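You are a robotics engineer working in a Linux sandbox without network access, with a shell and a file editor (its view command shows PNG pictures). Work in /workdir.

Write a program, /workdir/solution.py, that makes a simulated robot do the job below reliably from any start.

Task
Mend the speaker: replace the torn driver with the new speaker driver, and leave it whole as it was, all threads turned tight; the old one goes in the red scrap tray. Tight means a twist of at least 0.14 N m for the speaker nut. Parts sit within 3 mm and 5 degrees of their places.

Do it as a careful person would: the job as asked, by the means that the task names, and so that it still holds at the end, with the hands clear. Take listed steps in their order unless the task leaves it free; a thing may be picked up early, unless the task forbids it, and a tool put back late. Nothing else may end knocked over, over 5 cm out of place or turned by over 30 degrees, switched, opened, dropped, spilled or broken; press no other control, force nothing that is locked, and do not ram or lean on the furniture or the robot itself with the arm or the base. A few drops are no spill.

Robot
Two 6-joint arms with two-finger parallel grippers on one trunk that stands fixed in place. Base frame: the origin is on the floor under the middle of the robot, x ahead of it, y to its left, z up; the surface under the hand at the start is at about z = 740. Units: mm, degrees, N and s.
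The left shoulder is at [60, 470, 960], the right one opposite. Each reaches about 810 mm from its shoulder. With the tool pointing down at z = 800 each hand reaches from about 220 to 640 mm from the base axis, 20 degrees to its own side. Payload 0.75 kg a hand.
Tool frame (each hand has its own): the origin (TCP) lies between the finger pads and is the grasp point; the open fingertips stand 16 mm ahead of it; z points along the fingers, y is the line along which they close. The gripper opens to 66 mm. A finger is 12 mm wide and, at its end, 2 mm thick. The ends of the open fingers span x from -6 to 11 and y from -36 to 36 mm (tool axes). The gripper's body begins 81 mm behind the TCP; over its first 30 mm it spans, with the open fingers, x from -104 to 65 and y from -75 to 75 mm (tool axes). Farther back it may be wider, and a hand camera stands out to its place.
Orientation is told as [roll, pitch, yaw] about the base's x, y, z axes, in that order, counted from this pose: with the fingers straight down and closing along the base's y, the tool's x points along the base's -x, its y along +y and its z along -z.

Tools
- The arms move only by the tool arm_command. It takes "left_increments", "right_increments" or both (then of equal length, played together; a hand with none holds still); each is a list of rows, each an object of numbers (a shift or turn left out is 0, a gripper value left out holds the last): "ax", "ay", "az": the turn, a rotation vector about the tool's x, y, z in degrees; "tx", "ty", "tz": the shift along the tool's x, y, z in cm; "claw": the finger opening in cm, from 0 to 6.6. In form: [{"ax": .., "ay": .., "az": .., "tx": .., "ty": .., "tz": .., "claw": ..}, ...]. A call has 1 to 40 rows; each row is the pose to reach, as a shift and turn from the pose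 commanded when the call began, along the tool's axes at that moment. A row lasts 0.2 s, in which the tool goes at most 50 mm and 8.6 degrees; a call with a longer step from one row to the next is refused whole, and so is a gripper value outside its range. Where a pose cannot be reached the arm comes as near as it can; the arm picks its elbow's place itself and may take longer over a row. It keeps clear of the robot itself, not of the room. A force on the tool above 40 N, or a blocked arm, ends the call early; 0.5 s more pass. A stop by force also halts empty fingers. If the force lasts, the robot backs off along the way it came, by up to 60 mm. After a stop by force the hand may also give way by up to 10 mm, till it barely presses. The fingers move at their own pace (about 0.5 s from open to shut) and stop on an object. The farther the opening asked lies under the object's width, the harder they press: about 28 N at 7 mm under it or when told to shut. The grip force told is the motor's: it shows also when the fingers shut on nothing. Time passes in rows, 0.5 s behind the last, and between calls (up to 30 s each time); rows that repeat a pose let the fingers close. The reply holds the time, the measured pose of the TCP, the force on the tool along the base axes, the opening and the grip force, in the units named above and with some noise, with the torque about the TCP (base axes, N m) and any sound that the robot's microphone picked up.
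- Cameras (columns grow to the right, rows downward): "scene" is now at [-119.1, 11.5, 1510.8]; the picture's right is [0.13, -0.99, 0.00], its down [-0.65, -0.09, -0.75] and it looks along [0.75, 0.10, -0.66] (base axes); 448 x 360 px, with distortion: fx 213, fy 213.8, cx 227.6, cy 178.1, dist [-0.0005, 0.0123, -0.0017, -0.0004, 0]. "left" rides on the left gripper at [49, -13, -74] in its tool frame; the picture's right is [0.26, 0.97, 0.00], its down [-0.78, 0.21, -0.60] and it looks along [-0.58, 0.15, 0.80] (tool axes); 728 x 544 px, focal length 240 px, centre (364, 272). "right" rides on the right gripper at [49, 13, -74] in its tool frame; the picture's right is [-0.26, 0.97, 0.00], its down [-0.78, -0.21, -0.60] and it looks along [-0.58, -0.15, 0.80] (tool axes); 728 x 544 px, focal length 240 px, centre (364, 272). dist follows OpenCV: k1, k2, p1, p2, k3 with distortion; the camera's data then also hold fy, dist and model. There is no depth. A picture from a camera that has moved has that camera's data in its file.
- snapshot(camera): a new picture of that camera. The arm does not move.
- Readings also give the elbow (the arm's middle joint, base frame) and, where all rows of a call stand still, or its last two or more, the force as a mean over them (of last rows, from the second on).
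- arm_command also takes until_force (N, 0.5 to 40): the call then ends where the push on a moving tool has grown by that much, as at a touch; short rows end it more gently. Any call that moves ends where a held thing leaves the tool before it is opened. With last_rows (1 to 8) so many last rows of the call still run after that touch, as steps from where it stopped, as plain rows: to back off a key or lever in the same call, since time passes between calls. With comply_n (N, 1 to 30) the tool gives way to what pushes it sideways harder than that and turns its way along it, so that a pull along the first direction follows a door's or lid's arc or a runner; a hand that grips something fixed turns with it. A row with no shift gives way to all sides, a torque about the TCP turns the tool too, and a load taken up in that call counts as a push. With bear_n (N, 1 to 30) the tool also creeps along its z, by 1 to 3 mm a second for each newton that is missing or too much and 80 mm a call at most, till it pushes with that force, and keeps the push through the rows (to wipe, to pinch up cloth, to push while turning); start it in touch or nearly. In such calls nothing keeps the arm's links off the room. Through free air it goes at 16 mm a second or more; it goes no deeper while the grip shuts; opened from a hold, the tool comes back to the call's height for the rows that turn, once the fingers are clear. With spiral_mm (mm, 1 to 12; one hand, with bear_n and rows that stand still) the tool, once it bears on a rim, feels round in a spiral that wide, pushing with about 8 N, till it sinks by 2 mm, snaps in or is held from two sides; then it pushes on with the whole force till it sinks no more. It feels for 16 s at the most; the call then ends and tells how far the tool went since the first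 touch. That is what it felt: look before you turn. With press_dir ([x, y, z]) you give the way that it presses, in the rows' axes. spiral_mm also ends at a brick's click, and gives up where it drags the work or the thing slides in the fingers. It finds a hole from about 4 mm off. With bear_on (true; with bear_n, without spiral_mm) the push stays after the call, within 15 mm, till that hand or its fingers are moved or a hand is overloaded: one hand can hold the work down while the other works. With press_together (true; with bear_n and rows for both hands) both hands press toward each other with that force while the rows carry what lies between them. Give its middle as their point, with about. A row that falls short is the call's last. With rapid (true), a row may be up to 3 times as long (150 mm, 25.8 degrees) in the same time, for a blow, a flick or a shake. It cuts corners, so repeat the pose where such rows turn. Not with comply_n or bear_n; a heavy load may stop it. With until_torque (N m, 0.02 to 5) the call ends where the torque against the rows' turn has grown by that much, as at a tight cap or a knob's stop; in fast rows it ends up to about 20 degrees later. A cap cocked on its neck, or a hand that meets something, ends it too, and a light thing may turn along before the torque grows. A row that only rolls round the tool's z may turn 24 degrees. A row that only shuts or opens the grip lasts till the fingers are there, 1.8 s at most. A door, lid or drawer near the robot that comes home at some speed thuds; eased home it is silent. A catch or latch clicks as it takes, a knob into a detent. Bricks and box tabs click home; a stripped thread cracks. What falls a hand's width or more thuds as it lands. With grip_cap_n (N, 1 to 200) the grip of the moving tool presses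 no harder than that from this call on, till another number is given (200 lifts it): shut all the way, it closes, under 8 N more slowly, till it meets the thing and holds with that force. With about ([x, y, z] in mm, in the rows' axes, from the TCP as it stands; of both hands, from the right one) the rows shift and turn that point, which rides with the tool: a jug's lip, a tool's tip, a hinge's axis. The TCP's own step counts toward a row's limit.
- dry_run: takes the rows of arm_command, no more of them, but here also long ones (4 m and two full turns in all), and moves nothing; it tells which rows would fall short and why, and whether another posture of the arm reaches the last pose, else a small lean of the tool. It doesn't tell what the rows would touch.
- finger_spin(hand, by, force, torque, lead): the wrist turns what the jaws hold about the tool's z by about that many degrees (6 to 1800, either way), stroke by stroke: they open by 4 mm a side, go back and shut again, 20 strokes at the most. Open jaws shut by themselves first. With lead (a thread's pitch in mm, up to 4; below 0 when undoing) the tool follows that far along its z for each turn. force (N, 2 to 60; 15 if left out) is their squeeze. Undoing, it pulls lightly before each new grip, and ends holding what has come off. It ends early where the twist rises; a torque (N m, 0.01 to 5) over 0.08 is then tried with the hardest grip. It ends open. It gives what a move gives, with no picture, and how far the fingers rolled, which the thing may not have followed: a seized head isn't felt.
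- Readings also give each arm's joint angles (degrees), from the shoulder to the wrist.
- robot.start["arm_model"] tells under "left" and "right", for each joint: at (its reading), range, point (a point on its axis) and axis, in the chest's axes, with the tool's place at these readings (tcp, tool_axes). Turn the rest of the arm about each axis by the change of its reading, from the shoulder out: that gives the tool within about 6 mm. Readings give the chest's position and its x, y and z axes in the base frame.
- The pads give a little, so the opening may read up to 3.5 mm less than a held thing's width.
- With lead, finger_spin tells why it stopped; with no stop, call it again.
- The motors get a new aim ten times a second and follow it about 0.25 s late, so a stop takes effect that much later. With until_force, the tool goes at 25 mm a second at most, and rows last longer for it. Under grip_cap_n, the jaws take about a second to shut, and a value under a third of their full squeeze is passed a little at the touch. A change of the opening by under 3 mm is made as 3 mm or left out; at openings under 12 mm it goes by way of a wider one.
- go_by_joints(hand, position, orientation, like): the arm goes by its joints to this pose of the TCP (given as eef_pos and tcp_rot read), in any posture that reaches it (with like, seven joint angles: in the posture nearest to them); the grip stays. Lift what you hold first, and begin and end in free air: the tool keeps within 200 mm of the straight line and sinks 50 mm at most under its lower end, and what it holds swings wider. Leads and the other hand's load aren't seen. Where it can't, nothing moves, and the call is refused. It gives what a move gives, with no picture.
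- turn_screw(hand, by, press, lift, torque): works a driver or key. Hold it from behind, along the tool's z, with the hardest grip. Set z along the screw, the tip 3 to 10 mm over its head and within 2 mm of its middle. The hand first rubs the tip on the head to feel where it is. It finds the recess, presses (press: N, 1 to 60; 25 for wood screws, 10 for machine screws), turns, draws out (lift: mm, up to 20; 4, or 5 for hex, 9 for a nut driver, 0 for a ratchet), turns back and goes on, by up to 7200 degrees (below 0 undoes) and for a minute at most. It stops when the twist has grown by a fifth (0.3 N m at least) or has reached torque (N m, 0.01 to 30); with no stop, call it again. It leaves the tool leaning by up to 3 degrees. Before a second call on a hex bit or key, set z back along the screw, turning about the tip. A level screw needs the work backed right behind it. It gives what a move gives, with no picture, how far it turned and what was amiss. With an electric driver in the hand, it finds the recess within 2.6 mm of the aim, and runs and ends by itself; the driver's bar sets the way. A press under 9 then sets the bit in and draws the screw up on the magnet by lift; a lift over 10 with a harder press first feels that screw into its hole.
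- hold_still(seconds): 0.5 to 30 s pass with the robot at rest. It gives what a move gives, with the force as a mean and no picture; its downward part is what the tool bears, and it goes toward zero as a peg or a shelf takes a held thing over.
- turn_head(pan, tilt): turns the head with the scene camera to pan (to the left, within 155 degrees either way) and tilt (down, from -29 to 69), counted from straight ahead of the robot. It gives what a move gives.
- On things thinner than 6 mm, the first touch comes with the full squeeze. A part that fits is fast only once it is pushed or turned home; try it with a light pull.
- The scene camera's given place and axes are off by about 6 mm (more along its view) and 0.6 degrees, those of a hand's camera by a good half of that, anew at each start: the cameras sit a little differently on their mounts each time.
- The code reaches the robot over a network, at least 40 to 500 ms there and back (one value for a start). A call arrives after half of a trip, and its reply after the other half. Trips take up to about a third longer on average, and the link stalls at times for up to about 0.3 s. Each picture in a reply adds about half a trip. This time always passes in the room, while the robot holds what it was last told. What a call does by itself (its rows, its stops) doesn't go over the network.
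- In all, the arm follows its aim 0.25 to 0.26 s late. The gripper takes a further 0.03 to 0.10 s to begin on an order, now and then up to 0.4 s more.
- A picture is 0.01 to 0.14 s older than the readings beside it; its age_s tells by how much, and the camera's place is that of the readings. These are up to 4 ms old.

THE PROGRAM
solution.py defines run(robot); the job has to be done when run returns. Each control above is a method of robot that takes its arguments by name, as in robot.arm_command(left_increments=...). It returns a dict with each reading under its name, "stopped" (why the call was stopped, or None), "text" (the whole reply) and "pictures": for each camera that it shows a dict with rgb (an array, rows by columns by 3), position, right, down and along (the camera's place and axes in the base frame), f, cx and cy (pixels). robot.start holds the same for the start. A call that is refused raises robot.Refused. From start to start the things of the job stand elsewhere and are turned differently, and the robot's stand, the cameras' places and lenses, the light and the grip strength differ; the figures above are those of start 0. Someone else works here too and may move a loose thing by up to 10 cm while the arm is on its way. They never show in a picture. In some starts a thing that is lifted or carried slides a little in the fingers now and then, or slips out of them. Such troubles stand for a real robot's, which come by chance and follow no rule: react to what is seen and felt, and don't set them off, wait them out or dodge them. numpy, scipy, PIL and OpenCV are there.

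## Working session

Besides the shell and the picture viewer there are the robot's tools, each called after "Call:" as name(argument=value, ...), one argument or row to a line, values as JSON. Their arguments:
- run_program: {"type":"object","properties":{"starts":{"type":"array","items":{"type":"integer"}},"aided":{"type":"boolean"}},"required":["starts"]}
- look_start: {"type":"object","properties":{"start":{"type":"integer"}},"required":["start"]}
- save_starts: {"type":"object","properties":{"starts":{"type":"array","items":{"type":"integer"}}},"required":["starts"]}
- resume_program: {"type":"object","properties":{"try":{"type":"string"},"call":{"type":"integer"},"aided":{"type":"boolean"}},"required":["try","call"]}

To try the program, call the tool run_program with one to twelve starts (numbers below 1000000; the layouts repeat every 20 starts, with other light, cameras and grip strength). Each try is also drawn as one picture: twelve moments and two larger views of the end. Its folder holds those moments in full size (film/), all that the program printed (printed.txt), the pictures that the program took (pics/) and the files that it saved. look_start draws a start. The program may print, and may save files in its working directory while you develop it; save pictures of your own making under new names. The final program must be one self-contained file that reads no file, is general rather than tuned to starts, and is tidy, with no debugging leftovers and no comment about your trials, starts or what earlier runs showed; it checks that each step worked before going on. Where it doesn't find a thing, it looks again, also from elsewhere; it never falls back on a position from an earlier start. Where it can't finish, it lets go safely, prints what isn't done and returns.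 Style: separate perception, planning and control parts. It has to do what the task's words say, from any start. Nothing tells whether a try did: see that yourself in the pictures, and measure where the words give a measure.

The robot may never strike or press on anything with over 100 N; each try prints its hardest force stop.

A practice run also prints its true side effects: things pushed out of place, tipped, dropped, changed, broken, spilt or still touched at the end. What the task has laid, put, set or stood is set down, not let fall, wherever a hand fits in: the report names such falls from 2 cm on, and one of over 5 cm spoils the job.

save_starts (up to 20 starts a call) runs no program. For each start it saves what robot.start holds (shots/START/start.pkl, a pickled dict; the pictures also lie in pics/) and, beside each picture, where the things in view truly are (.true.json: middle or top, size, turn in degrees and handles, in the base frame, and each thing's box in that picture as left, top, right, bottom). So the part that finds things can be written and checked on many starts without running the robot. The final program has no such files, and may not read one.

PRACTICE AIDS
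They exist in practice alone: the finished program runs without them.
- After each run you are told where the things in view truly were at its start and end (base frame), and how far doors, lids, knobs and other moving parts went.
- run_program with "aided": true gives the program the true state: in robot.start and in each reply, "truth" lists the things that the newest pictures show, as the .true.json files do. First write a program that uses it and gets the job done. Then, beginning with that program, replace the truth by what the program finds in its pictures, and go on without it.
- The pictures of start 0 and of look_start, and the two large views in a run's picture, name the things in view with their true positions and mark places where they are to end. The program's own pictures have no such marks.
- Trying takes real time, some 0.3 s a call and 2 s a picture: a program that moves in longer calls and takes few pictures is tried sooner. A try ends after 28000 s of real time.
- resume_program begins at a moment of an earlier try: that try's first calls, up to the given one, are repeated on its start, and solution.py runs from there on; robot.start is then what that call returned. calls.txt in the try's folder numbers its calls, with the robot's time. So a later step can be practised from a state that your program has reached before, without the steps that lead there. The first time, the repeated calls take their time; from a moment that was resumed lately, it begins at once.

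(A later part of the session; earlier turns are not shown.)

```bash
cd /workdir; cat src/30_plan.py; cat src/28_sight.py
```

```text
# =============================================================================
# Planning: where things go
# =============================================================================

WORK_PLACE = (355.0, 95.0)      # both hands reach the speaker here
RELAY_PLACE = (330.0, 20.0)     # and small parts about here
CELL = 5.0


class Bench:
    """Where there is room on the board, from a view of the scene camera."""

    def __init__(self, view, kit):
        self.kit = kit
        x, y = np.meshgrid(np.arange(200, 680, CELL), np.arange(-330, 600, CELL), indexing="ij")
        self.cells = np.dstack([x, y, np.full(x.shape, BOARD)])
        green = cv2.medianBlur(np.uint8(view.layer_at(self.cells, SOLID) < 0.5), 5)
        _, labels, stats, _ = cv2.connectedComponentsWithStats(green)
        if len(stats) < 2:
            raise Trouble("the work board was not found")
        green = labels == 1 + stats[1:, cv2.CC_STAT_AREA].argmax()
        hull = cv2.convexHull(np.argwhere(green)[:, ::-1].astype(np.int32))
        board = cv2.fillConvexPoly(np.zeros(x.shape, np.uint8), hull, 1)
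        self.inset = CELL * distance_transform_edt(np.pad(board, 1))[1:-1, 1:-1]     # from the board's edge
        hidden = ~view.shows(self.cells.reshape(-1, 3), kit.screens(kit.tray)).reshape(x.shape)
        free = cv2.morphologyEx(np.uint8(green | hidden), cv2.MORPH_CLOSE, np.ones((15, 15), np.uint8)) & board
        self.free = free & np.roll(free, -6, axis=0)    # keeps off what stands at the back
        self.taken = cv2.morphologyEx(board - self.free, cv2.MORPH_OPEN, np.ones((9, 9), np.uint8))

    def under(self, points):
        """The index of the cell under each of these points."""
        index = np.round((points - self.cells[0, 0])[..., :2] / CELL)
        return tuple(np.clip(index, 0, np.subtract(self.free.shape, 1)).astype(int).T)

    def level(self, point):
        """The height at which a thing lies that has come down at this point."""
        return BOARD if self.inset[self.under(point)] else TABLE + TRAY_FLOOR / 2

    def crowds(self, points):
        """Does any of these points lie over what stands on the board for good?"""
        return self.taken[self.under(points)].any()

    def bears(self, pose):
        """With the speaker at this pose, are both its studs well over the board?"""
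        return self.inset[self.under(pose.apply([[-STUD_X, 0, 0], [STUD_X, 0, 0]]))].min() >= 20

    def covered(self, footprints):
        """The cells under any of these things at these poses."""
        cover = np.zeros(self.free.shape, bool)
        for thing, pose in footprints:
            cover |= (np.abs(pose.local(self.cells)[..., :2]) <= thing.half + CELL / 2).all(axis=2)
        return np.uint8(cover)

    def place(self, thing, near, usable, footprints=(), shape=None, spacing=22.0):
        """The nearest free place for a thing, as it lies or in another shape, that passes a test; or None."""
        cover, shape = self.covered(self.kit.footprints(thing) + list(footprints)), shape or thing.shape
        places = []
        for rank, yaw in enumerate((90.0, -90.0 if thing.swing else 0.0)):
            half = shape.half[::-1] if yaw else shape.half
            snug, roomy, apart = (np.ones(2 * np.ceil((half + extra) / CELL).astype(int) + 1, np.uint8)
                                  for extra in (3, 14, spacing))
            fits = cv2.erode(self.free, snug, borderValue=0) > cv2.dilate(cover, apart)
            costs = np.linalg.norm(self.cells[..., :2] - near, axis=2) + 40 * rank
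            costs += (120 if shape.round else 25) * (1 - cv2.erode(self.free, roomy, borderValue=0))
            places += [(costs[i, j], yaw, *self.cells[i, j]) for i, j in 2 * np.argwhere(fits[::2, ::2])]
        poses = (Pose.level(point, yaw) for _, yaw, *point in sorted(places))
        return next((pose for pose in poses if usable(pose)), None)

    def work_place(self, footprints=(), usable=lambda pose: True):
        """Where the speaker is worked on: on the board, clear of these footprints and near where both hands reach."""
        cover = cv2.dilate(self.covered(footprints), np.ones((17, 41), np.uint8))
        fits = cv2.erode(self.free, np.ones((19, 39), np.uint8), borderValue=0) > cover
        for point in sorted(self.cells[fits], key=lambda point: np.linalg.norm(point[:2] - WORK_PLACE)):
            if usable(Pose.level(point, 90.0)):
                return Pose.level(point, 90.0)
        raise Trouble("there is no room on the work board")


def berth(thing, place):
    """Footprints that keep other things far enough from a thing at a place for the fingers to get round it."""
    ends = (-45, 0, 45) if thing.round else (0,)
    return [(thing, Pose.level(place.p, place.yaw) @ Pose((x, y, 0))) for x in ends for y in (-45, 0, 45)]


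def touches(thing, footprints, margin=10.0):
    """Does a round thing stand within margin of any of these things at these poses?"""
    return any(other.solid.gaps(pose, thing.pose.p + UP) < thing.half[0] + margin for other, pose in footprints)


def work_footprints(kit, work):
    """What has to be clear for opening the speaker: its place and the lane of the hand that holds it down."""
    return [(kit.speaker, work @ Pose((x, y, 0))) for x, y in ((5, -17), (5, 17), (-85, -17), (-85, 17))]


def gateway(kit, hand, start, goal, height):
    """The poses by which a carried part leaves or nears the speaker's flank, so as to be over it only briefly."""
    speaker = kit.speaker
    if hand.held is None or speaker.pose is None:
        return []
    inner, outer = sorted((start, goal), key=lambda pose: np.abs(speaker.pose.local(pose.p)[:2] / speaker.half).max())
    inside, outside = speaker.pose.local([inner.p, outer.p])
    if (np.abs(inside[:2]) > speaker.half).any() or abs(outside[0] - inside[0]) < 25:
        return []
    flank = speaker.half[1] + hand.held.half[1] + 8
    gates = [Pose(speaker.pose.apply([inside[0], y, height - speaker.pose.p[2]]), inner.R) for y in (flank, -flank)]
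    costs = [np.linalg.norm(gate.p - outer.p) + 5 * np.linalg.norm(hand.within_reach(gate).p - gate.p)
             for gate in gates]
    return [gates[np.argmin(costs)]]


def skyline(kit, start, end):
    """The height of what stands near the way between two points."""
    way = np.linspace(start, end, 20)
    tops = [pose.p[2] + thing.height + thing.half[0] * abs(pose.R[2, 0]) for thing, pose in kit.loose()
            if thing.solid.gaps(pose, way * [1, 1, 0] + UP * (pose.p[2] + 1)).min() < 130]
    return max(tops + [BOARD])


# =============================================================================
# Planning: how things are gripped
# =============================================================================

OPEN = 66.0
STRETCH = 596.0     # the longest safe way from shoulder to wrist
TRUNK = 160.0       # the hands keep ahead of this x
FINGERTIP = 16.0    # how far ahead of the TCP the fingers end
LIGHT = 2.0         # the most that a light thing weighs
PAD = 3.0           # the middle of the pads, along the tool's x
BODY_POINTS = np.array([(x, y, -81) for x in np.linspace(-104, 65, 8) for y in np.linspace(-75, 75, 7)]
                       + [(x, y, z) for x in (-104, 65) for y in (-75, -25, 25, 75) for z in (-115, -150)]
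                       + [(x, y, -68) for x in (35, 62) for y in (-25, 0, 25)])


def grip_pose(thing, spin=0.0, lean=0.0):
    """The tool's pose in the frame of a thing that it grips."""
    aside = PAD * np.cos(np.radians(lean)) + 10 * np.sin(np.radians(lean))
    return tool_pose(UP * thing.tip_z, spin, lean) @ Pose((-aside, 0, -FINGERTIP))


def grip_shifts(thing, place):
    """Where a thing at a place may be gripped, best first, as shifts from the usual grip.

    A long and light thing may also be taken higher up or near an end; one that leans, only near its upper end.
    """
    if thing.round or thing.seated or thing.swing or thing.weight > LIGHT:
        return [(0, 0, 0)]
    if place.p[2] - thing.half[0] * abs(place.R[2, 0]) < BOARD + 8 < place.p[2]:
        return [(np.copysign(55, place.R[2, 0]), 0, 0)]
    return [(x, 0, z) for x in (0, 35, -35, 65, -65) for z in (0, 8) if thing.tip_z + z < thing.height - 7]


def opening_for(thing):
    return min(OPEN, thing.width + 16.0)


def headroom(thing, grip):
    """How far over this grip the fingertips are clear of the thing."""
    return thing.height - grip.p[2] + FINGERTIP + 9


def hand_points(thing):
    """Points on the gripper, in the tool's frame, with its fingers opened for this thing."""
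    corners = np.minimum(np.vstack(FINGER_PARTS), 42) + [0, opening_for(thing) / 2, 0]
    points = ((corners[:, None] + corners[None]) / 2).reshape(-1, 3)
    return np.vstack([BODY_POINTS, points, points * MIRROR])


def neighbour(kit, thing):
    """The movable thing that comes nearest to a hand that grips this one, if it is near enough to be in the way."""
    spins = range(0, 360, 45 if thing.round else 180)
    points = np.vstack([(kit.where(thing) @ grip_pose(thing, spin)).apply(hand_points(thing)) for spin in spins])
    gaps = {other: other.solid.gaps(other.pose, points).min() for other in kit.standing(thing, thing.base, kit.tray)}
    return min((other for other in gaps if gaps[other] < 25), key=gaps.get, default=None)


def grip_effort(kit, hand, thing, place, grip, margin=6.0):
    """How far the wrist has to roll for a grip on a thing at a place; infinite if it cannot be done with a margin."""
    tool = place @ grip
    if max(np.linalg.norm(hand.chain.wrist(tool.raised(rise))) for rise in (0, 70)) > STRETCH - margin:
        return np.inf
    points = tool.apply(hand_points(thing))
    if points[:, 0].min() < TRUNK or points[:len(BODY_POINTS), 2].min() < BOARD + 6:
        return np.inf
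    obstacles = [other for other in kit.standing(thing, thing.base, kit.tray)
                 if other.solid.gaps(other.pose, place.p + UP) > 0]
    if (hand.held is not thing and thing.solid.gaps(place, tool.apply(BODY_POINTS)).min() < 3
            or any(other.solid.gaps(other.pose, points).min() < max(3, margin - 4) for other in obstacles)):
        return np.inf
    q = hand.chain.posture(tool)
    return abs(q[5]) if hand.chain.slack(q) > 5 and q[4] > 15 else np.inf


class Carry:
    """A plan to take a thing somewhere: the hand, its grip in the thing's frame, the place
    to go to, and by how much more a round thing is turned on the way."""

    def __init__(self, hand, thing, grip, target, spin=0.0):
        self.hand, self.thing, self.grip, self.target, self.spin = hand, thing, grip, target, spin


def plan_carry(kit, hand, thing, target, into_speaker=False):
    """A carry of a thing by this hand to a target, or None.

    On the speaker the hand stands upright, with its camera looking along it.
    """
    source = kit.where(thing)
    spins = range(0, 360, 30) if thing.round else (0, 180)
    leans = (0,) if into_speaker else (0, 15, 25, 33, 42, 50) if thing.round else (0, 10, -10, 20, -20)
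    shifts = [shift for shift in grip_shifts(thing, source) if not (into_speaker and any(shift))]
    for shift, lean in product(shifts, leans):
        take, give = ({spin: grip_effort(kit, hand, thing, place, grip_pose(thing, spin, lean).shifted(shift))
                       for spin in ((0,) if fixed else spins)}
                      for place, fixed in ((source, thing.seated), (target, into_speaker)))
        effort, first, last = min(((take[a] + give[b], a, b) for a in take for b in give if thing.round or a == b))
        if np.isfinite(effort):
            return Carry(hand, thing, grip_pose(thing, first, lean).shifted(shift), target, last - first)
    return None


def can_take(kit, hand, thing, place, margin=6.0):
    """Could this hand, standing upright, pick the thing up from that place?"""
    spins = range(0, 360, 45) if thing.round else (0,)
    return any(np.isfinite(grip_effort(kit, hand, thing, place, grip_pose(thing, spin), margin)) for spin in spins)


def can_work(kit, hand, place):
    """Could this hand turn both nuts of a speaker at that place?"""
    return all(np.isfinite(grip_effort(kit, hand, nut, place @ nut.seat, grip_pose(nut), 15.0)) for nut in kit.nuts)


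def can_put(kit, hand, thing, place):
    """Could this hand bring the thing to that place?"""
    if hand.held is thing:
        return np.isfinite(grip_effort(kit, hand, thing, place, hand.hold.inverse(), 0.0))
    if hand.held or kit.where(thing) is None or np.linalg.norm(place.p - hand.chain.shoulder) > 750:
        return False
    return plan_carry(kit, hand, thing, place) is not None


def can_lean(bench, hand, thing, place, grip, margin=6.0):
    """Has the hand reach and room for this slanting grip on a thing at that place?"""
    return (not bench.crowds((place @ grip).apply(BODY_POINTS))
            and np.isfinite(grip_effort(bench.kit, hand, thing, place, grip, margin)))


def swing_grips(bench, hand, thing, place, margin=6.0):
    """The grips, slanting by about half the swing, from which a thing that lies tipped at a place could be swung.

    Each comes with the turn about the upright under which the thing, lying the same, is swung.
    """
    for spin, middle in ((180, 5), (180, 15), (180, -5), (0, 5)):
        grip = grip_pose(thing, spin, middle + thing.swing * (-0.5 if spin else 0.5))
        for yaw in np.arange(0, 360, 45 if thing.round else thing.period):
            if can_lean(bench, hand, thing, place.spun(yaw), grip, margin):
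                yield grip, Pose.level((0, 0, 0), yaw)


def plan_swing(bench, hands, thing):
    """A carry that swings a tipped thing onto its next shape, and the free place where it will then stand; or None."""
    axes = turn([0, thing.swing, 0])
    points = thing.outline.points @ axes.T
    landing = Pose(-np.r_[(points.min(axis=0) + points.max(axis=0))[:2] / 2, points[:, 2].min()], axes)
    for hand in sorted(hands, key=lambda hand: np.linalg.norm(hand.chain.shoulder - thing.pose.p)):
        for grip, turned in swing_grips(bench, hand, thing, thing.pose):
            place = bench.place(thing, thing.pose.p[:2], shape=thing.then,
                                usable=lambda pose: can_lean(bench, hand, thing, pose @ landing, grip))
            if place:
                return Carry(hand, thing, turned @ grip, place @ landing @ turned.inverse()), place.spun(thing.veer)
    return None


def leaves_room(bench, hand, thing, pose):
    """With a thing put there, is a place left for the clamp plate, if that is yet to come off the open speaker?"""
    kit = bench.kit
    if kit.grille.seated or not kit.plate.seated or kit.spare.seated:
        return True
    return bool(bench.place(kit.plate, pose.p[:2], footprints=[(thing, pose)],
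                            usable=lambda place: can_take(kit, hand, kit.plate, place, 13.0)))


def plan_handing(bench, hands, thing, taker, near, footprints=()):
    """A hand and a free place for it to put a thing, from where the taker can pick it up; or None.

    A thing that is in a hand already makes do with narrower margins where room is short.
    """
    kit = bench.kit
    givers = [hand for hand in sorted(hands, key=lambda hand: np.linalg.norm(hand.chain.shoulder[:2] - near))
              if hand.held is thing or kit.where(thing) and can_put(kit, hand, thing, kit.where(thing))]
    for giver, narrow in [(hand, False) for hand in givers] + [(hand, True) for hand in hands if hand.held is thing]:
        margin, spacing = (8.0, 12.0) if narrow else (13.0, 22.0)

        def suits(pose):
            taken = (any(swing_grips(bench, taker, thing, pose, margin)) if thing.swing
                     else can_take(kit, taker, thing, pose, margin))
            return taken and can_put(kit, giver, thing, pose) and (narrow or leaves_room(bench, taker, thing, pose))

        place = bench.place(thing, near, suits, footprints, spacing=spacing)
        if place:
            return giver, place
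    return None


def viewpoint(hand, point, rise, spin=0.0):
    """A pose from which a hand's camera has a point in sight, about rise mm under the fingers."""
    way = (point - hand.chain.shoulder) * [1, 1, 0]
    distance = np.linalg.norm(way)
    back = distance - np.clip(distance, 240.0, 500.0)
    heading = np.degrees(np.arctan2(way[1], way[0]))
    return tool_pose(point - back * unit(way) + UP * rise, heading + spin * (back == 0),
                     np.degrees(np.arctan2(back, rise + 75.0)))


def lookouts(hand, base, thing):
    """Poses from which a hand's camera sees a thing that lies on a base or, if it is long, leans on its flanks."""
    yaw = wrap(base.pose.yaw - 20, 180.0) + 20
    spots = [(-30, 0, 170), (20, 0, 200)] + [(-20, y, 150) for y in (110, -110) if not thing.round]
    return [hand.within_reach(Pose.level(base.pose.p, yaw) @ tool_pose(spot)) for spot in spots]


def on_edge(place):
    """Does a flat thing at this place stand on its long edge?"""
    return abs(place.R[2, 1]) > 0.35 and place.p[2] < BOARD + 30


def plan_flattening(kit, hands, plate):
    """For a plate on edge: a hand, its grip between the big holes and the upright pose that it draws to; or None."""
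    place = kit.where(plate)
    clear = np.r_[(place.p + 35 * unit(place.R[:, 2] * [1, 1, 0]))[:2], place.p[2] + FINGERTIP - 5]
    grips = [(grip_pose(plate, spin, lean), spin) for spin in (90, -90) for lean in (-35, -20, 20, 35)]
    grips.sort(key=lambda one: abs((place @ one[0]).tilt - place.tilt / 2))
    for (grip, spin), hand in product(grips[:4], hands):
        if np.isfinite(grip_effort(kit, hand, plate, place, grip)):
            return hand, grip, tool_pose(clear, place.yaw + spin)
    return None


def gripped_pose(thing, seen):
    """A thing's pose in the tool's frame once the fingers have centred and squared it."""
    up = unit(seen.R[:, 2] * [1, 0, 1])
    side = unit(np.cross(up, seen.R[:, 0]) if thing.round else seen.R[:, 1] * [0, 1, 0])
    return Pose(seen.p * [1, 0, 1], np.c_[np.cross(side, up), side, up])


# =============================================================================
# Perception: looking
# =============================================================================

FAIR, SURE = 0.5, 0.72      # merits of a match: enough where a thing is expected, and anywhere
REGION = Pose((450.0, 0.0, 0.0))


class Sight:
    """Takes pictures and keeps the survey up to date with them."""

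    def __init__(self, link, survey, kit):
        self.link, self.survey, self.kit = link, survey, kit
        self.mounts = {hand: fit_mount(hand.side, link.start["pictures"][hand.side], hand.opening)
                       for hand in survey.hands}
        self.boards = {}

    def picture(self, camera):
        """A new picture, and the board's colour as that camera shows it."""
        picture = self.link.call("snapshot", camera=camera)["pictures"][camera]
        board = board_colour(picture["rgb"])
        if board is not None:
            self.boards[camera] = board
        return picture, self.boards.get(camera, BOARD_COLOUR)

    def overview(self):
        """A view of the scene camera."""
        picture, board = self.picture("scene")
        return View(picture, told_pose(picture), board)

    def spot(self, view, thing, level):
        """Looks for a thing in a view of the scene camera, and enters its rough place."""
        screens = self.kit.screens(thing)
        matches = [find(view, thing.outline, pose, [7, 7, 1, 0.3, 0.3, thing.play], screens)
                   for pose in sweep(view, thing, REGION.raised(level).spun(90), 520, screens)]
        best = max(matches, key=lambda match: match.merit, default=Match(None))
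        note("SPOT", thing.name, [(m.pose.p[:2].round(), round(m.pose.yaw), m.count, round(m.share, 2)) for m in matches])  # DBG
        if best.merit >= FAIR:
            self.survey.place(thing, Pose.level([*best.pose.p[:2], level], best.pose.yaw), 20.0)
        return best.merit >= FAIR

    def view(self, hand):
        """A view of a hand's camera."""
        picture, board = self.picture(hand.side)
        hand.absorb_picture(picture)
        self.survey.follow(hand)
        if self.mounts[hand][1] < 0.7 and hand.held is None:
            fresh = fit_mount(hand.side, picture, hand.opening)
            self.mounts[hand] = max(self.mounts[hand], fresh, key=lambda fit: fit[1])
        mount = self.mounts[hand][0]
        fingers = [(solid, mount.inverse()) for solid in finger_solids(hand.opening)]
        view = View(picture, hand.pose @ mount, board, fingers)
        view.raw = (picture, hand.q.copy(), self.link.robot.last.get("truth"))  # DBG
        return view

    def in_sight(self, hand, view, thing):
        """Poses the view by what is known now; returns what may hide the thing in it."""
        view.camera = hand.pose @ self.mounts[hand][0]
        held = [(hand.held.solid, hand.pose @ hand.hold)] if hand.held else []
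        return self.kit.screens(thing) + held

    def scan(self, view, thing, shapes, spread, radius, screens):
        """The matches of a thing in any of these shapes round about its place, each with its shape."""
        found = []
        for shape in shapes:
            wider = spread + np.diag(np.square([8, 8, 0, 0, 0, shape.play]))
            found += [(find(view, shape.outline, pose, wider, screens), shape)
                      for pose in sweep(view, shape, thing.pose, radius, screens)]
        note("    SCAN", [(thing.shapes.index(s), m.pose.p.round().tolist(), round(m.pose.yaw), round(m.merit, 2)) for m, s in found if m.merit > 0.55])  # DBG
        return [(match, shape) for match, shape in found if not self.kit.twin_at(thing, match.pose.p)]

    def observe(self, hand, view, thing, radius=130.0):
        """Looks for a standing thing where it should be, then round about; tells whether it was found."""
        screens, spread = self.in_sight(hand, view, thing), self.survey.spread(hand, thing)
        match, shape = find(view, thing.outline, thing.pose, spread, screens), thing.shape
        if radius and match.merit < SURE + 0.1 * thing.fallen:
            others = self.scan(view, thing, thing.shapes if thing.fallen else [shape], spread, radius, screens)
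            others = [other for other in others if other[0].merit > max(SURE, match.merit + 0.08)]
            match, shape = max([(match, shape)] + others, key=lambda one: one[0].merit)
        step = thing.pose.step_to(match.pose)
        surprise = step @ np.linalg.solve(spread, step) if shape is thing.shape else np.inf
        show(view, hand, thing, shape.outline, match, screens, f"shape {thing.shapes.index(shape)} step {step.round(1)} surprise {surprise:.0f}")  # DBG
        if match.merit < (SURE if surprise > 30 else FAIR + 0.1 * thing.fallen):
            return False
        if thing.fallen:
            thing.shape = thing.shapes[not dotted(view, match.pose, screens)] if shape.outline is GRILLE else shape
            note("    LIES", thing.shapes.index(thing.shape))  # DBG
        if step[2:5] @ np.linalg.solve(spread[2:5, 2:5], step[2:5]) > 20:
            self.survey.distrust(hand)
        if surprise > 30:
            self.survey.place(thing, Pose.level([*match.pose.p[:2], thing.pose.p[2]], match.pose.yaw), 20.0, hand)
        self.survey.learn(hand, thing, match)
        verify(view, hand, thing)  # DBG
        return True

    def look(self, hand, thing, radius=130.0):
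        return self.observe(hand, self.view(hand), thing, radius)

    def inspect(self, hand, view, standing=False):
        """Finds how the held thing lies in the fingers; tells whether it was found.

        A picture tells little about distance. So a thing that still stands keeps its known
        height, and one that has been carried is taken to have slid along the fingers.
        """
        view.camera = self.mounts[hand][0]
        best = Match(hand.hold)
        spreads = (([2.5, 0.3, 0.2, 0.5, 0.5, 0.7], [8, 0.5, 0.5, 1.5, 1.5, 1.5]) if standing else
                   ([0.3, 0.2, 1.5, 0.4, 0.8, 0.5], [3, 0.5, 6, 1.5, 10, 1.5]))
        for spread in spreads:
            match = find(view, hand.held.outline, hand.hold, spread)
            best = match if match.merit > best.merit + 0.08 else best
            if best.merit > SURE:
                break
        show(view, hand, hand.held, hand.held.outline, best, (), f"held {hand.hold.step_to(best.pose).round(1)}")  # DBG
        if best.merit >= FAIR:
            hand.hold = best.pose
        return best.merit >= FAIR

    def lodged(self, hand, view, part, base, anywhere=False):
        """A part's pose in the frame of a base, near its last place or anywhere on it; None if it does not show."""
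        outline, likes = part.outline[part.outline.layer != SOLID], self.kit.likes(part)
        self.in_sight(hand, view, base)
        screens = self.kit.screens(base, part) + likes
        radius, spread = (95, [4, 4, 0.5, 1.5, 1.5, 0]) if part.round else (140, [4, 4, 7, 8, 8, 6])
        guesses = [(base.pose @ part.perch, spread)] if part.perch else []
        if base is self.kit.speaker:
            guesses.append((base.pose @ part.seat.raised(part.proud), [2.5, 2.5, 6, 3, 3, 0 if part.round else 2]))
        for landing in self.kit.landings(part, base) if anywhere else ():
            guesses += [(pose, spread) for pose in sweep(view, part, base.pose @ landing, radius, screens, 2)]
        matches = [match for match in (find(view, outline, *guess, screens) for guess in guesses)
                   if all(np.linalg.norm((match.pose.p - like.p)[:2]) > 20 for _, like in likes)]
        match = max(matches, key=lambda one: one.merit, default=Match(base.pose))
        pose = base.pose.inverse() @ match.pose
        show(view, hand, part, outline, match, screens, f"part on {base.name} {(part.seat if base is self.kit.speaker else Pose()).step_to(pose).round(1)}")  # DBG
        shows = match.merit > FAIR + (0.05 if part.round else 0.12)
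        return pose if shows and self.kit.rests_on(part, base, pose) else None

    def torn_well(self, hand, view):
        """Along the open speaker, where the torn driver sits; None if neither well shows it."""
        self.in_sight(hand, view, self.kit.speaker)
        merits = {x: find(view, TORN_TOP.at(x, DRIVER_SEAT), self.kit.speaker.pose, [2, 2, 1, 0.5, 0.5, 1]).merit
                  for x in (-WELL_X, WELL_X)}
        note("WELLS", merits)  # DBG
        best = max(merits, key=merits.get)
        return best if merits[best] > max(FAIR, merits[-best] + 0.2) else None
```

```bash
cd /workdir; cat src/22_parts.py src/23_kit.py; cat src/05_debug.py
```

```text
# =============================================================================
# Perception: what the parts look like
# =============================================================================

TABLE, BOARD = 740.0, 750.0
TRAY_FLOOR = 4.0
SEAM = 46.0              # heights over the speaker's foot: where the grille meets the body,
DECK = 51.0              # the deck with the wells,
PLATE_SEAT = 61.0        # the underside of the clamp plate,
NUT_SEAT = 70.0          # its top,
STUD_TOP = 79.0          # and the tips of the studs
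GRILLE_HEIGHT, PLATE_HEIGHT, DRIVER_HEIGHT, NUT_HEIGHT = 42.0, 9.0, 26.0, 12.0
FLANGE = 16.3            # where a driver's magnet ends and its flange begins
DRIVER_SEAT = PLATE_SEAT - DRIVER_HEIGHT
WELL_X, STUD_X = 27.0, 70.0
DOT_PITCH = 3.55         # of the holes in the grille's top
THREAD, PITCH = 5.0, 0.8  # how far a nut rises till it is free, and with each turn

SOLID, DARK, TEAL, BRIGHT, BRASS, BROWN, RED = range(7)


class Outline:
    """Points on a part's edges, in its own frame (origin under its middle, x along it).

    Each edge parts a high from a low region of one colour layer; high and low lead from the
    edge into them, at most by depth. An edge counts only where its wall faces the camera.
    """

    FIELDS = ("points", "tangents", "high", "low", "wall", "depth", "layer")

    def __init__(self, *fields):
        for name, values in zip(self.FIELDS, fields):
            setattr(self, name, values)

    def __add__(self, other):
        return type(self)(*(np.concatenate([getattr(self, n), getattr(other, n)]) for n in self.FIELDS))

    def __getitem__(self, chosen):
        return type(self)(*(getattr(self, n)[chosen] for n in self.FIELDS))

    def __len__(self):
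        return len(self.points)

    def thinned(self, count):
        return self[::max(1, len(self) // count)]

    def at(self, x, z):
        moved = self[:]
        moved.points = self.points + [x, 0, z]
        return moved

    def faces(self, eye):
        """Which edges show from these eye positions, given in the part's frame."""
        towards = unit(np.asarray(eye)[..., None, :] - self.points)
        from_above = (towards[..., 2] > 0.12) | (self.high[:, 2] != 0)
        return from_above & (((towards * self.wall).sum(axis=-1) > 0.06) | ~self.wall.any(axis=1))


class Silhouette(Outline):
    """The edges of convex pieces, for a part that may be seen from any side.

    An edge counts where it parts a face that is seen from one that is not, unless the sight
    comes from its blind side: a direction, and the cosine of the angle round that.
    """

    FIELDS = Outline.FIELDS + ("blind", "cosine")

    def faces(self, eye):
        towards = unit(np.asarray(eye)[..., None, :] - self.points)
        low, wall, blind = (np.einsum("...ni,ni->...n", towards, way) for way in (self.low, self.wall, self.blind))
        return (np.abs(low) < np.abs(wall)) & (blind < self.cosine)

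    def thinned(self, count):
        return self[:3 * count]

    def posed(self, pose):
        moved = self[np.random.default_rng(0).permutation(len(self))]
        for name in ("points", "tangents", "high", "low", "wall", "blind"):
            setattr(moved, name, getattr(moved, name) @ pose.R.T)
        moved.points += pose.p
        return moved


def prism(layer, bottom, top, *section):
    """The silhouette of an upright piece; its section is given as for an edge."""
    corners, rows = np.vstack([edge("face", layer, z, *section).points for z in (bottom, top)]), []
    hull = ConvexHull(corners)
    for face, k in np.argwhere(hull.neighbors > np.arange(len(hull.neighbors))[:, None]):
        start, end = corners[np.delete(hull.simplices[face], k)]
        one, other = hull.equations[[face, hull.neighbors[face, k]], :3]
        out, count = one + other, int(np.linalg.norm(end - start) / 5) + 1
        if one @ other < 0.999:
            rows += [(start + (end - start) * (n + 0.5) / count, unit(end - start), -unit(out), unit(out),
                      (one - other) / np.linalg.norm(out), (top - bottom) / 2, layer, UP, 1.0) for n in range(count)]
    return Silhouette(*map(np.array, zip(*rows)))


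def painted(outline):
    """Edges on a part's top, as a piece of its silhouette."""
    ups = np.tile(UP, (len(outline), 1))
    return Silhouette(outline.points, outline.tangents, outline.high, outline.low, 100 * ups,
                      outline.depth, outline.layer, -ups, np.full(len(ups), -0.35))


def edge(kind, layer, z, radius, half_x=None, half_y=None, depth=8.0):
    """A level edge round a circle or a rounded rectangle.

    Kinds: "face" bounds a top, "hole" an opening in it, "far" a top where it stands out against
    the background, "foot" and "brim" the lower and upper end of a wall's colour.
    """
    straight = np.array([(half_x or radius) - radius, (half_y or radius) - radius])
    per_corner = int(np.clip(radius / 1.3, 3, 9))
    points, normals = [], []
    for quarter, corner in enumerate(([1, 1], [-1, 1], [-1, -1], [1, -1])):
        for angle in np.radians(90 * (quarter + (np.arange(per_corner) + 0.5) / per_corner)):
            normals.append([np.cos(angle), np.sin(angle)])
            points.append(straight * corner + radius * np.array(normals[-1]))
    for axis, spacing in ((0, 3.0), (1, 7.0)):
        length = straight[1 - axis]
        for sign in (1, -1):
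            for along in np.linspace(-length, length, int(2 * length / spacing)):
                normals.append(np.roll([sign, 0], axis))
                points.append(np.roll([sign * (straight[axis] + radius), along], axis))
    count = len(points)
    out, up = np.c_[normals, np.zeros(count)], np.tile(UP, (count, 1))
    high, low, wall = {"face": (-out, out, 0 * out), "hole": (out, -out, 0 * out), "far": (-out, out, -out),
                       "foot": (up, out, out), "brim": (-up, up, out)}[kind]
    return Outline(np.c_[points, np.full(count, z)], np.cross(UP, out), high, low, wall,
                   np.full(count, depth), np.full(count, layer))


def ends(outline):
    return outline[np.abs(outline.tangents[:, 1]) > 0.5]


def sides(outline):
    return outline[np.abs(outline.tangents[:, 1]) <= 0.5]


CASE = (6.0, 90.0, 27.8)
GRILLE = edge("far", DARK, GRILLE_HEIGHT - 1, *CASE, depth=20) + edge("foot", DARK, 0, *CASE, depth=20)
PLATE_TOP = (sides(edge("face", BRIGHT, PLATE_HEIGHT, 5.8, 83.0, 23.0))
             + ends(edge("far", BRIGHT, PLATE_HEIGHT, 5.8, 83.0, 23.0))
             + edge("hole", BRIGHT, PLATE_HEIGHT, 15.8, depth=5).at(WELL_X, 0)
             + edge("hole", BRIGHT, PLATE_HEIGHT, 15.8, depth=5).at(-WELL_X, 0))
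PLATE = PLATE_TOP + edge("far", SOLID, PLATE_HEIGHT, 5.8, 83.0, 23.0) + edge("foot", SOLID, 0, 5.8, 83.0, 23.0)
NUT = edge("far", BRASS, NUT_HEIGHT - 0.5, 11.0, depth=6) + edge("foot", BRASS, 0.8, 11.0, depth=6)
CONE = (edge("hole", BRIGHT, DRIVER_HEIGHT - 0.8, 16.2, depth=2)
        + edge("face", BRIGHT, DRIVER_HEIGHT - 1.9, 5.1, depth=4))
DRIVER = CONE + edge("far", SOLID, DRIVER_HEIGHT - 0.6, 20.0, depth=10)
TORN_FACE = edge("hole", BROWN, DRIVER_HEIGHT - 0.8, 16.2, depth=2)
TORN_TOP = TORN_FACE + edge("far", BROWN, DRIVER_HEIGHT - 0.4, 20.0, depth=2)
TORN = TORN_TOP + edge("foot", BROWN, FLANGE, 20.0, depth=2)
TRAY = edge("far", RED, 20.0, 8.0, 45.0, 50.0, depth=20) + edge("foot", RED, 0, 8.0, 45.0, 50.0, depth=15)

FOOT = edge("foot", TEAL, 0, *CASE, depth=20)
CLOSED = FOOT + edge("brim", TEAL, SEAM, *CASE, depth=20) + edge("far", DARK, SEAM + GRILLE_HEIGHT - 1, *CASE, depth=20)
NEAR_END = ends(edge("brim", TEAL, SEAM, 4.0, 87.3, 25.0, depth=6))
PLATED = FOOT + NEAR_END + PLATE_TOP.at(0, PLATE_SEAT)
BARE = (FOOT + NEAR_END + sides(edge("far", DARK, SEAM, 6.0, 89.5, 27.3, depth=20))
        + ends(edge("far", DARK, DECK - 0.7, 4.0, 87.3, 25.0, depth=20)))
WELL = edge("face", TEAL, DECK - 0.5, 14.2, depth=6)


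class Shape:
    """A way in which a thing can lie: its looks, its size and how far over its foot the fingertips hold it.

    A tipped thing comes onto its next shape by a swing about its y axis.
    """

    def __init__(self, outline, size, tip_z=0.0, swing=0.0, then=None, veer=0.0):
        self.outline, self.tip_z = outline, tip_z
        self.swing, self.then, self.veer = swing, then, veer    # veer: how the next shape is turned against this one
        self.half, self.height = np.array(size[:2]) / 2, size[2]
        self.brim = self.height                                 # up to where it has its full width
        self.width, self.round = size[1], size[0] == size[1]
        self.period = 360.0 if isinstance(outline, Silhouette) else 180.0
        self.play = 0.0 if self.round else 6.0 if max(size) > 60 else 90.0     # how roughly a sweep tells its yaw
        self.solid = (Solid.drum(self.half[0], 0, self.height, 1.0) if self.round
                      else Solid.box(*self.half, 0, self.height, 1.0))


def toppled(silhouette, rotation, middle, *handling, **more):
    """The shape of a part that has toppled by this rotation, centred under a point of its axis."""
    axes = turn(rotation)
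    outline = silhouette.posed(Pose(-np.r_[middle * axes[:2, 2], (silhouette.points @ axes[2]).min()], axes))
    return Shape(outline, np.abs(outline.points).max(axis=0) * [2, 2, 1], *handling, **more)


def driver_shapes(outline, face, flange):
    """A driver stands on its magnet, lies on its side or rests on its flange, which has this colour."""
    size, magnet = (40, 40, DRIVER_HEIGHT), prism(DARK, 0, FLANGE, 13.7)
    magnet.cosine = np.sin(np.arctan2(FLANGE - magnet.points[:, 2] + 0.5, 12.0))
    rim = prism(flange, FLANGE, DRIVER_HEIGHT - 0.6, 20.0)
    rim = rim[rim.tangents[:, 2] == 0][::2]
    rim.blind = unit(rim.points * [1, 1, 0])                # the flange shows well only beside the magnet
    rim.cosine = np.where(rim.points[:, 2] > FLANGE + 1, -1.0, 0.6)
    upright = Shape(outline, size, 18.5)
    side = toppled(magnet + rim + painted(face), (0, -69, 0), 21.0, 10.5, 69.0, upright)
    flipped = (edge("far", DARK, DRIVER_HEIGHT, 13.7) + edge("foot", DARK, DRIVER_HEIGHT - FLANGE, 13.7, depth=5)
               + (edge("far", flange, DRIVER_HEIGHT - FLANGE, 20.0) + edge("foot", flange, 0.5, 20.0))[::2])
    return [upright, side, Shape(flipped, size, 1.5, 90.0, side)]


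def nut_shapes():
    upright, body = Shape(NUT, (22, 22, NUT_HEIGHT), 2.0), prism(BRASS, 0.4, NUT_HEIGHT - 0.4, 11.0)
    return [upright, toppled(body, (0, -90, 0), NUT_HEIGHT / 2, 7.0, 65.0, upright)]


def grille_shapes():
    """From its back and from its side alike, the grille gets onto its rim by way of its end."""
    size, body = (180, 56, GRILLE_HEIGHT), prism(DARK, 0, GRILLE_HEIGHT - 0.5, *CASE)
    upright = Shape(GRILLE, size, 10.0)
    end = toppled(body, (0, -90, 0), GRILLE_HEIGHT / 2, 140.0, 90.0, upright)
    side = toppled(body, (90, 0, 0), GRILLE_HEIGHT / 2, 38.0, 90.0, end, veer=90.0)
    return [upright, Shape(GRILLE, size, 25.0, 90.0, end), side, end]


class Thing:
    """A thing of the job: how it lies and where it is. It has the attributes of its present shape."""
    shape = None  # DBG

    def __init__(self, name, shapes, weight=0.0, seat=None):
        self.name, self.weight = name, weight
        self.shapes, self.shape = shapes, shapes[0]
        self.fallen = False                         # may it lie in any of its shapes?
        self.pose = None                            # where it stands; None while it is unseen, held or seated
        self.seat = seat and Pose(seat)             # its place in the speaker's frame
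        self.seated = seat is not None
        self.proud = 0.0                            # how far over that place it stands
        self.base = self.perch = None               # what it lies loose on, and its pose in that thing's frame

    def __getattr__(self, name):
        return getattr(self.shape, name)


class Kit:
    """The things of the job, and which of them sit in the speaker."""

    def __init__(self):
        self.speaker = Thing("speaker", [Shape(CLOSED, (180, 56, SEAM + GRILLE_HEIGHT), 33.0)], 7.5)
        self.grille = Thing("grille", grille_shapes(), 1.0, (0, 0, SEAM))
        self.plate = Thing("clamp plate", [Shape(PLATE, (166, 46, PLATE_HEIGHT), 1.5)], 0.5, (0, 0, PLATE_SEAT))
        self.nuts = [Thing("nut", nut_shapes(), 0.2, (x, 0, NUT_SEAT)) for x in (-STUD_X, STUD_X)]
        self.torn = Thing("torn driver", driver_shapes(TORN, TORN_FACE, BROWN), 0.5)
        self.spare = Thing("new driver", driver_shapes(DRIVER, CONE, SOLID), 0.5)
        self.tray = Thing("scrap tray", [Shape(TRAY, (90, 100, 20.0))])
        self.things = [self.speaker, self.grille, self.plate, *self.nuts, self.torn, self.spare, self.tray]

    def where(self, thing):
        inside = thing.seat.raised(thing.proud) if thing.seated else thing.perch
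        return self.anchor(thing).pose @ inside if inside else thing.pose

    def anchor(self, thing):
        """What has to be seen to know where this thing is."""
        return thing if thing.pose else thing.base or self.speaker

    def standing(self, *but):
        return [thing for thing in self.things if thing.pose is not None and thing not in but]

    def footprints(self, *but):
        return [(thing, thing.pose) for thing in self.standing(*but)]

    def loose(self, *but):
        """The things that stand on their own or lie on another, with their poses."""
        return [(thing, self.where(thing)) for thing in self.things
                if thing not in but and (thing.pose or thing.base and thing.base.pose)]

    def screens(self, *but):
        """The solids that may hide something, with their poses."""
        return [(thing.solid, pose) for thing, pose in self.loose(*but)]

    def likes(self, part):
        """The solids, with their poses, of what sits in the speaker and could be taken for this part."""
        if part is self.spare and part.seat:
            return [(Solid.drum(24.0, 0, DRIVER_HEIGHT + 2), self.speaker.pose @ Pose(part.seat.p * [-1, 1, 1]))]
        return [(Solid.drum(15.0, 0, NUT_HEIGHT + 3), self.where(nut)) for nut in self.nuts
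                if nut.seated and nut is not part and part in self.nuts]

    def twin_at(self, thing, point):
        """Does another thing of the same looks lie at about this point?"""
        return any(other.name == thing.name and np.linalg.norm((other.pose.p - point)[:2]) < 25
                   for other in self.standing(thing))

    def bases(self, part, point):
        """What a part that has fallen at this point may have come to lie on."""
        return [base for base in [self.speaker] * bool(part.seat) + [self.grille] if base.pose and not base.swing
                and base.solid.gaps(base.pose, [*point[:2], BOARD]) < part.half[1] + 40]

    def landings(self, part, base):
        """The ways in which a part may lie on a base, lean on it or lie beside it, as poses in the base's frame."""
        if base is self.grille:
            levels = [base.height]
        elif part.round:
            levels = [NUT_SEAT, STUD_TOP] if part in self.nuts else [DECK, PLATE_SEAT]
        else:
            levels = np.arange(part.seat.p[2], STUD_TOP + 6, 14)
        slopes = [turn((0, slope, 0)) for slope in range(-39, 40, 13) if not part.round]
        rolls = [turn((roll, 0, 0)) for roll in (-70, -45, 45, 70) if part is self.plate]
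        return ([Pose(UP * level) for level in levels]
                + [Pose(UP * (np.abs(axes[2, :2]) @ part.half), axes) for axes in slopes + rolls])

    def rests_on(self, part, base, pose):
        """Would a part, with this pose in the frame of a base, lie on it or lean on it?"""
        top = part.seat.p[2] if base is self.speaker else base.height
        touching = base.solid.gaps(Pose(), pose.apply(part.outline.points)).min() < 8
        return ((np.abs(pose.p[:2]) < base.half + 5).all() and pose.p[2] > top - (6 if part.round else 4)
                or not part.round and touching and pose.p[2] > 8 and pose.tilt > 6)

    def set_well(self, x):
        """Notes which well holds the torn driver."""
        self.torn.seat = self.spare.seat = Pose((x, 0, DRIVER_SEAT))
        self.set_seated(self.torn, True)

    def set_seated(self, thing, seated):
        """Notes that a part has gone into the speaker or come out, which changes the speaker's looks."""
        thing.seated, thing.pose, thing.base, thing.perch = seated, None, None, None
        looks = CLOSED if self.grille.seated else PLATED if self.plate.seated else BARE
        if looks is BARE and self.torn.seat:
            x = self.torn.seat.p[0]
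            well = (TORN_TOP.at(x, DRIVER_SEAT) if self.torn.seated
                    else CONE.at(x, DRIVER_SEAT) if self.spare.seated else WELL.at(x, 0))
            looks = BARE + CONE.at(-x, DRIVER_SEAT) + well
        self.speaker.shape.outline, self.speaker.shape.brim = looks, SEAM + GRILLE_HEIGHT * self.grille.seated

    def lodge(self, part, base, pose):
        """Notes where a part has come to lie, in the frame of a base: in its seat, or loose."""
        if base is self.speaker:
            error, nut = pose.p - part.seat.p, part in self.nuts
            aside, above, tilt = (6.0, THREAD + 2, 25.0) if nut else (3.0, 3.0, 6.5)
            self.set_seated(part, np.linalg.norm(error[:2]) < aside and error[2] < above and pose.tilt < tilt)
            if abs(error[2] - part.proud) > 2 or not part.seated:
                part.proud = float(np.clip(error[2], 0, nut * THREAD))
        if not part.seated:
            part.base, part.perch = base, pose
import pickle, time, os, traceback
_LOG = open('log.txt', 'w')
_T0 = time.time()
def note(*a):
    print(*a, file=_LOG); _LOG.flush()
def extra(rep):
    return ' | '.join(l.split('; the commanded')[0] for l in rep['text'].split('\n') if not l.startswith(('left_', 'right_', 'chest', 'head pan', 'time:', 'stops so far')) and 'joints allow' not in l)
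def things(rep):
    return [(t['name'].replace('speaker ',''), t['centre'], t['yaw'], t['tilt']) for t in rep.get('truth') or [] if 'centre' in t and not any(w in t['name'] for w in ('leaflet', 'board', 'tray'))]
np.set_printoptions(precision=2,suppress=True,linewidth=220)
_N=[0]
def show(view,hand,thing,outline,match,screens,text):
    _N[0]+=1;n=_N[0]
    note(f"SEE {n} {hand.side[0]} {thing.name} n={match.count} share={match.share:.2f} {text}")
    im=view.raw[0]['rgb'][:,:,::-1].copy()
    P,nn,s,f=edge_shifts(view,outline,match.pose,2.5,screens)
    if len(P):
        for q,a,b in zip(view.project(P),f,s): cv2.circle(im,(int(q[0]*8),int(q[1]*8)),9,(0,0,255) if not a else (0,255,0) if abs(b)<1 else (0,200,255),-1,cv2.LINE_AA,3)
    im=cv2.rotate(im,cv2.ROTATE_180);cv2.putText(im,f"{n} {thing.name} {match.share:.2f}",(5,22),0,0.7,(0,255,255),2)
    cv2.imwrite(f'see{n:03d}.jpg',im,[cv2.IMWRITE_JPEG_QUALITY,80])
def verify(view,hand,thing):
    name={'speaker':'speaker body','grille':'speaker grille','clamp plate':'driver clamp','nut':'speaker nut','new driver':'speaker driver'}.get(thing.name,thing.name)
    T=[t for t in view.raw[2] or [] if t['name']==name and 'centre' in t]
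    e=''
    if T:
        t=min(T,key=lambda t:np.linalg.norm(t['centre'][:2]-thing.pose.p[:2]));e=f"err {(thing.pose.p[:2]-t['centre'][:2]).round(1)} {0 if thing.round else wrap(thing.pose.yaw-t['yaw'],180):.1f}"
    note(f"    at {thing.pose.p.round(1)} {thing.pose.yaw:.1f} off {hand.offset.round(1)} {e}")
RESUME=None
STOP=99
HOOK=None
_C=[0]
def calls(): return _C[0]
class Counted:
    def __init__(s,r):
        s.r=r;s.start=pickle.load(open(os.path.dirname(RESUME)+'/start.pkl','rb')) if RESUME else r.start;s.Refused=r.Refused
        pickle.dump(s.start,open('start.pkl','wb'))
    def __getattr__(s,k):
        f=getattr(s.r,k)
        def g(**a):
            rep=f(**a);_C[0]+=1;s.last=rep;return rep
        return g
class _P(pickle.Pickler):
    def persistent_id(s,o):
        if isinstance(o,Counted): return 'robot'
        if isinstance(o,type) and globals().get(o.__name__) is o and o.__module__==Pose.__module__: return o.__name__
        if isinstance(o,Outline):
            for k in ('CLOSED','PLATED','BARE','GRILLE','PLATE','NUT','DRIVER','TORN','TRAY'):
                if globals()[k] is o: return k
def restore(robot,repair):
    if not RESUME: return 0,repair
    class U(pickle.Unpickler):
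        def persistent_load(s,k): return robot if k=='robot' else globals()[k]
    i,c,n,r=U(open(RESUME,'rb')).load();_C[0]=c;_N[0]=n
    for k,v in vars(repair).items(): vars(r).setdefault(k,v)
    for a,b in zip(r.kit.things,repair.kit.things):
        k=a.shapes.index(a.shape) if 'shapes' in vars(a) else 0;o=a.outline
        for key in vars(b.shape): vars(a).pop(key,None)
        for key,v in vars(b).items():
            if key in('shapes','weight') or key not in vars(a): setattr(a,key,v)
        a.shape=a.shapes[k]
        if a is r.kit.speaker: a.shape.outline=o
    if r.bench and not hasattr(r.bench,'taken'): r.bench.taken=cv2.morphologyEx(r.bench.board-r.bench.free,cv2.MORPH_OPEN,np.ones((9,9),np.uint8))
    if r.bench and not hasattr(r.bench,'inset'): r.bench.inset=CELL*distance_transform_edt(np.pad(r.bench.board,1))[1:-1,1:-1]
    if r.kit.nuts[0] not in r.peaks: r.peaks={n:[] for n in r.kit.nuts}
    for a,b in zip(r.hands,repair.hands):
        for k,v in vars(b).items(): vars(a).setdefault(k,v)
    r.left.partner,r.right.partner=r.right,r.left
    r.left.link=r.right.link=r.sight.link=r.link
    if HOOK: exec(open(HOOK).read(),dict(globals(),repair=r,robot=robot,kit=r.kit))
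    return i,r
def sync(repair,robot):
    for h in repair.hands: h.absorb(robot.r.start);h.lag=np.zeros(6)
    robot.last=robot.r.start
def checkpoint(i,first,name,repair):
    if i<first or i>STOP: return False
    WATCH[1:]={1:['speaker driver'],2:['speaker grille'],3:['speaker driver'],4:['speaker nut'],5:['speaker nut'],6:['driver clamp'],8:['torn driver'],9:['speaker driver'],10:['driver clamp'],11:['speaker nut','driver clamp'],12:['speaker nut','driver clamp'],13:['speaker nut','driver clamp'],14:['speaker grille'],15:['speaker grille'],16:['speaker grille']}.get(i,[])
    note(f"==== STEP {i} {name} call {calls()} real {time.time()-_T0:.0f} cpu {time.process_time():.0f}")
    with open(f'ck{i:02d}.pkl','wb') as f: _P(f).dump((i,calls(),_N[0],repair))
    return True
TNAME={'speaker':'speaker body','grille':'speaker grille','clamp plate':'driver clamp','nut':'speaker nut','new driver':'speaker driver'}
def truth_now(rep,part):
    T=rep.link.robot.last.get('truth') or []
    B=[t for t in T if t['name']=='speaker body'];P=[t for t in T if t['name']==TNAME.get(part.name,part.name)]
    if not B or not P: return ''
    b=Pose.level([*B[0]['centre'][:2],BOARD],rep.kit.speaker.pose.yaw+wrap(B[0]['yaw']-rep.kit.speaker.pose.yaw,180))
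    P=[(b.local(np.array(t['centre'])-UP*part.height/2)-part.seat.p,t) for t in P]
    d,t=min(P,key=lambda x:np.linalg.norm(x[0]))
    return f"true {d.round(1)} yaw {t['yaw']} tilt {t['tilt']} body {B[0]['centre']} {B[0]['yaw']} {B[0]['tilt']}"

WATCH=['speaker body']
def brief(rep):
    return ' '.join(f"<{t['name'].split()[-1]} {' '.join(str(round(v,1)) for v in t['centre'])} y{t['yaw']} t{t['tilt']}>" for t in rep.get('truth') or [] if t['name'] in WATCH and 'centre' in t)
```

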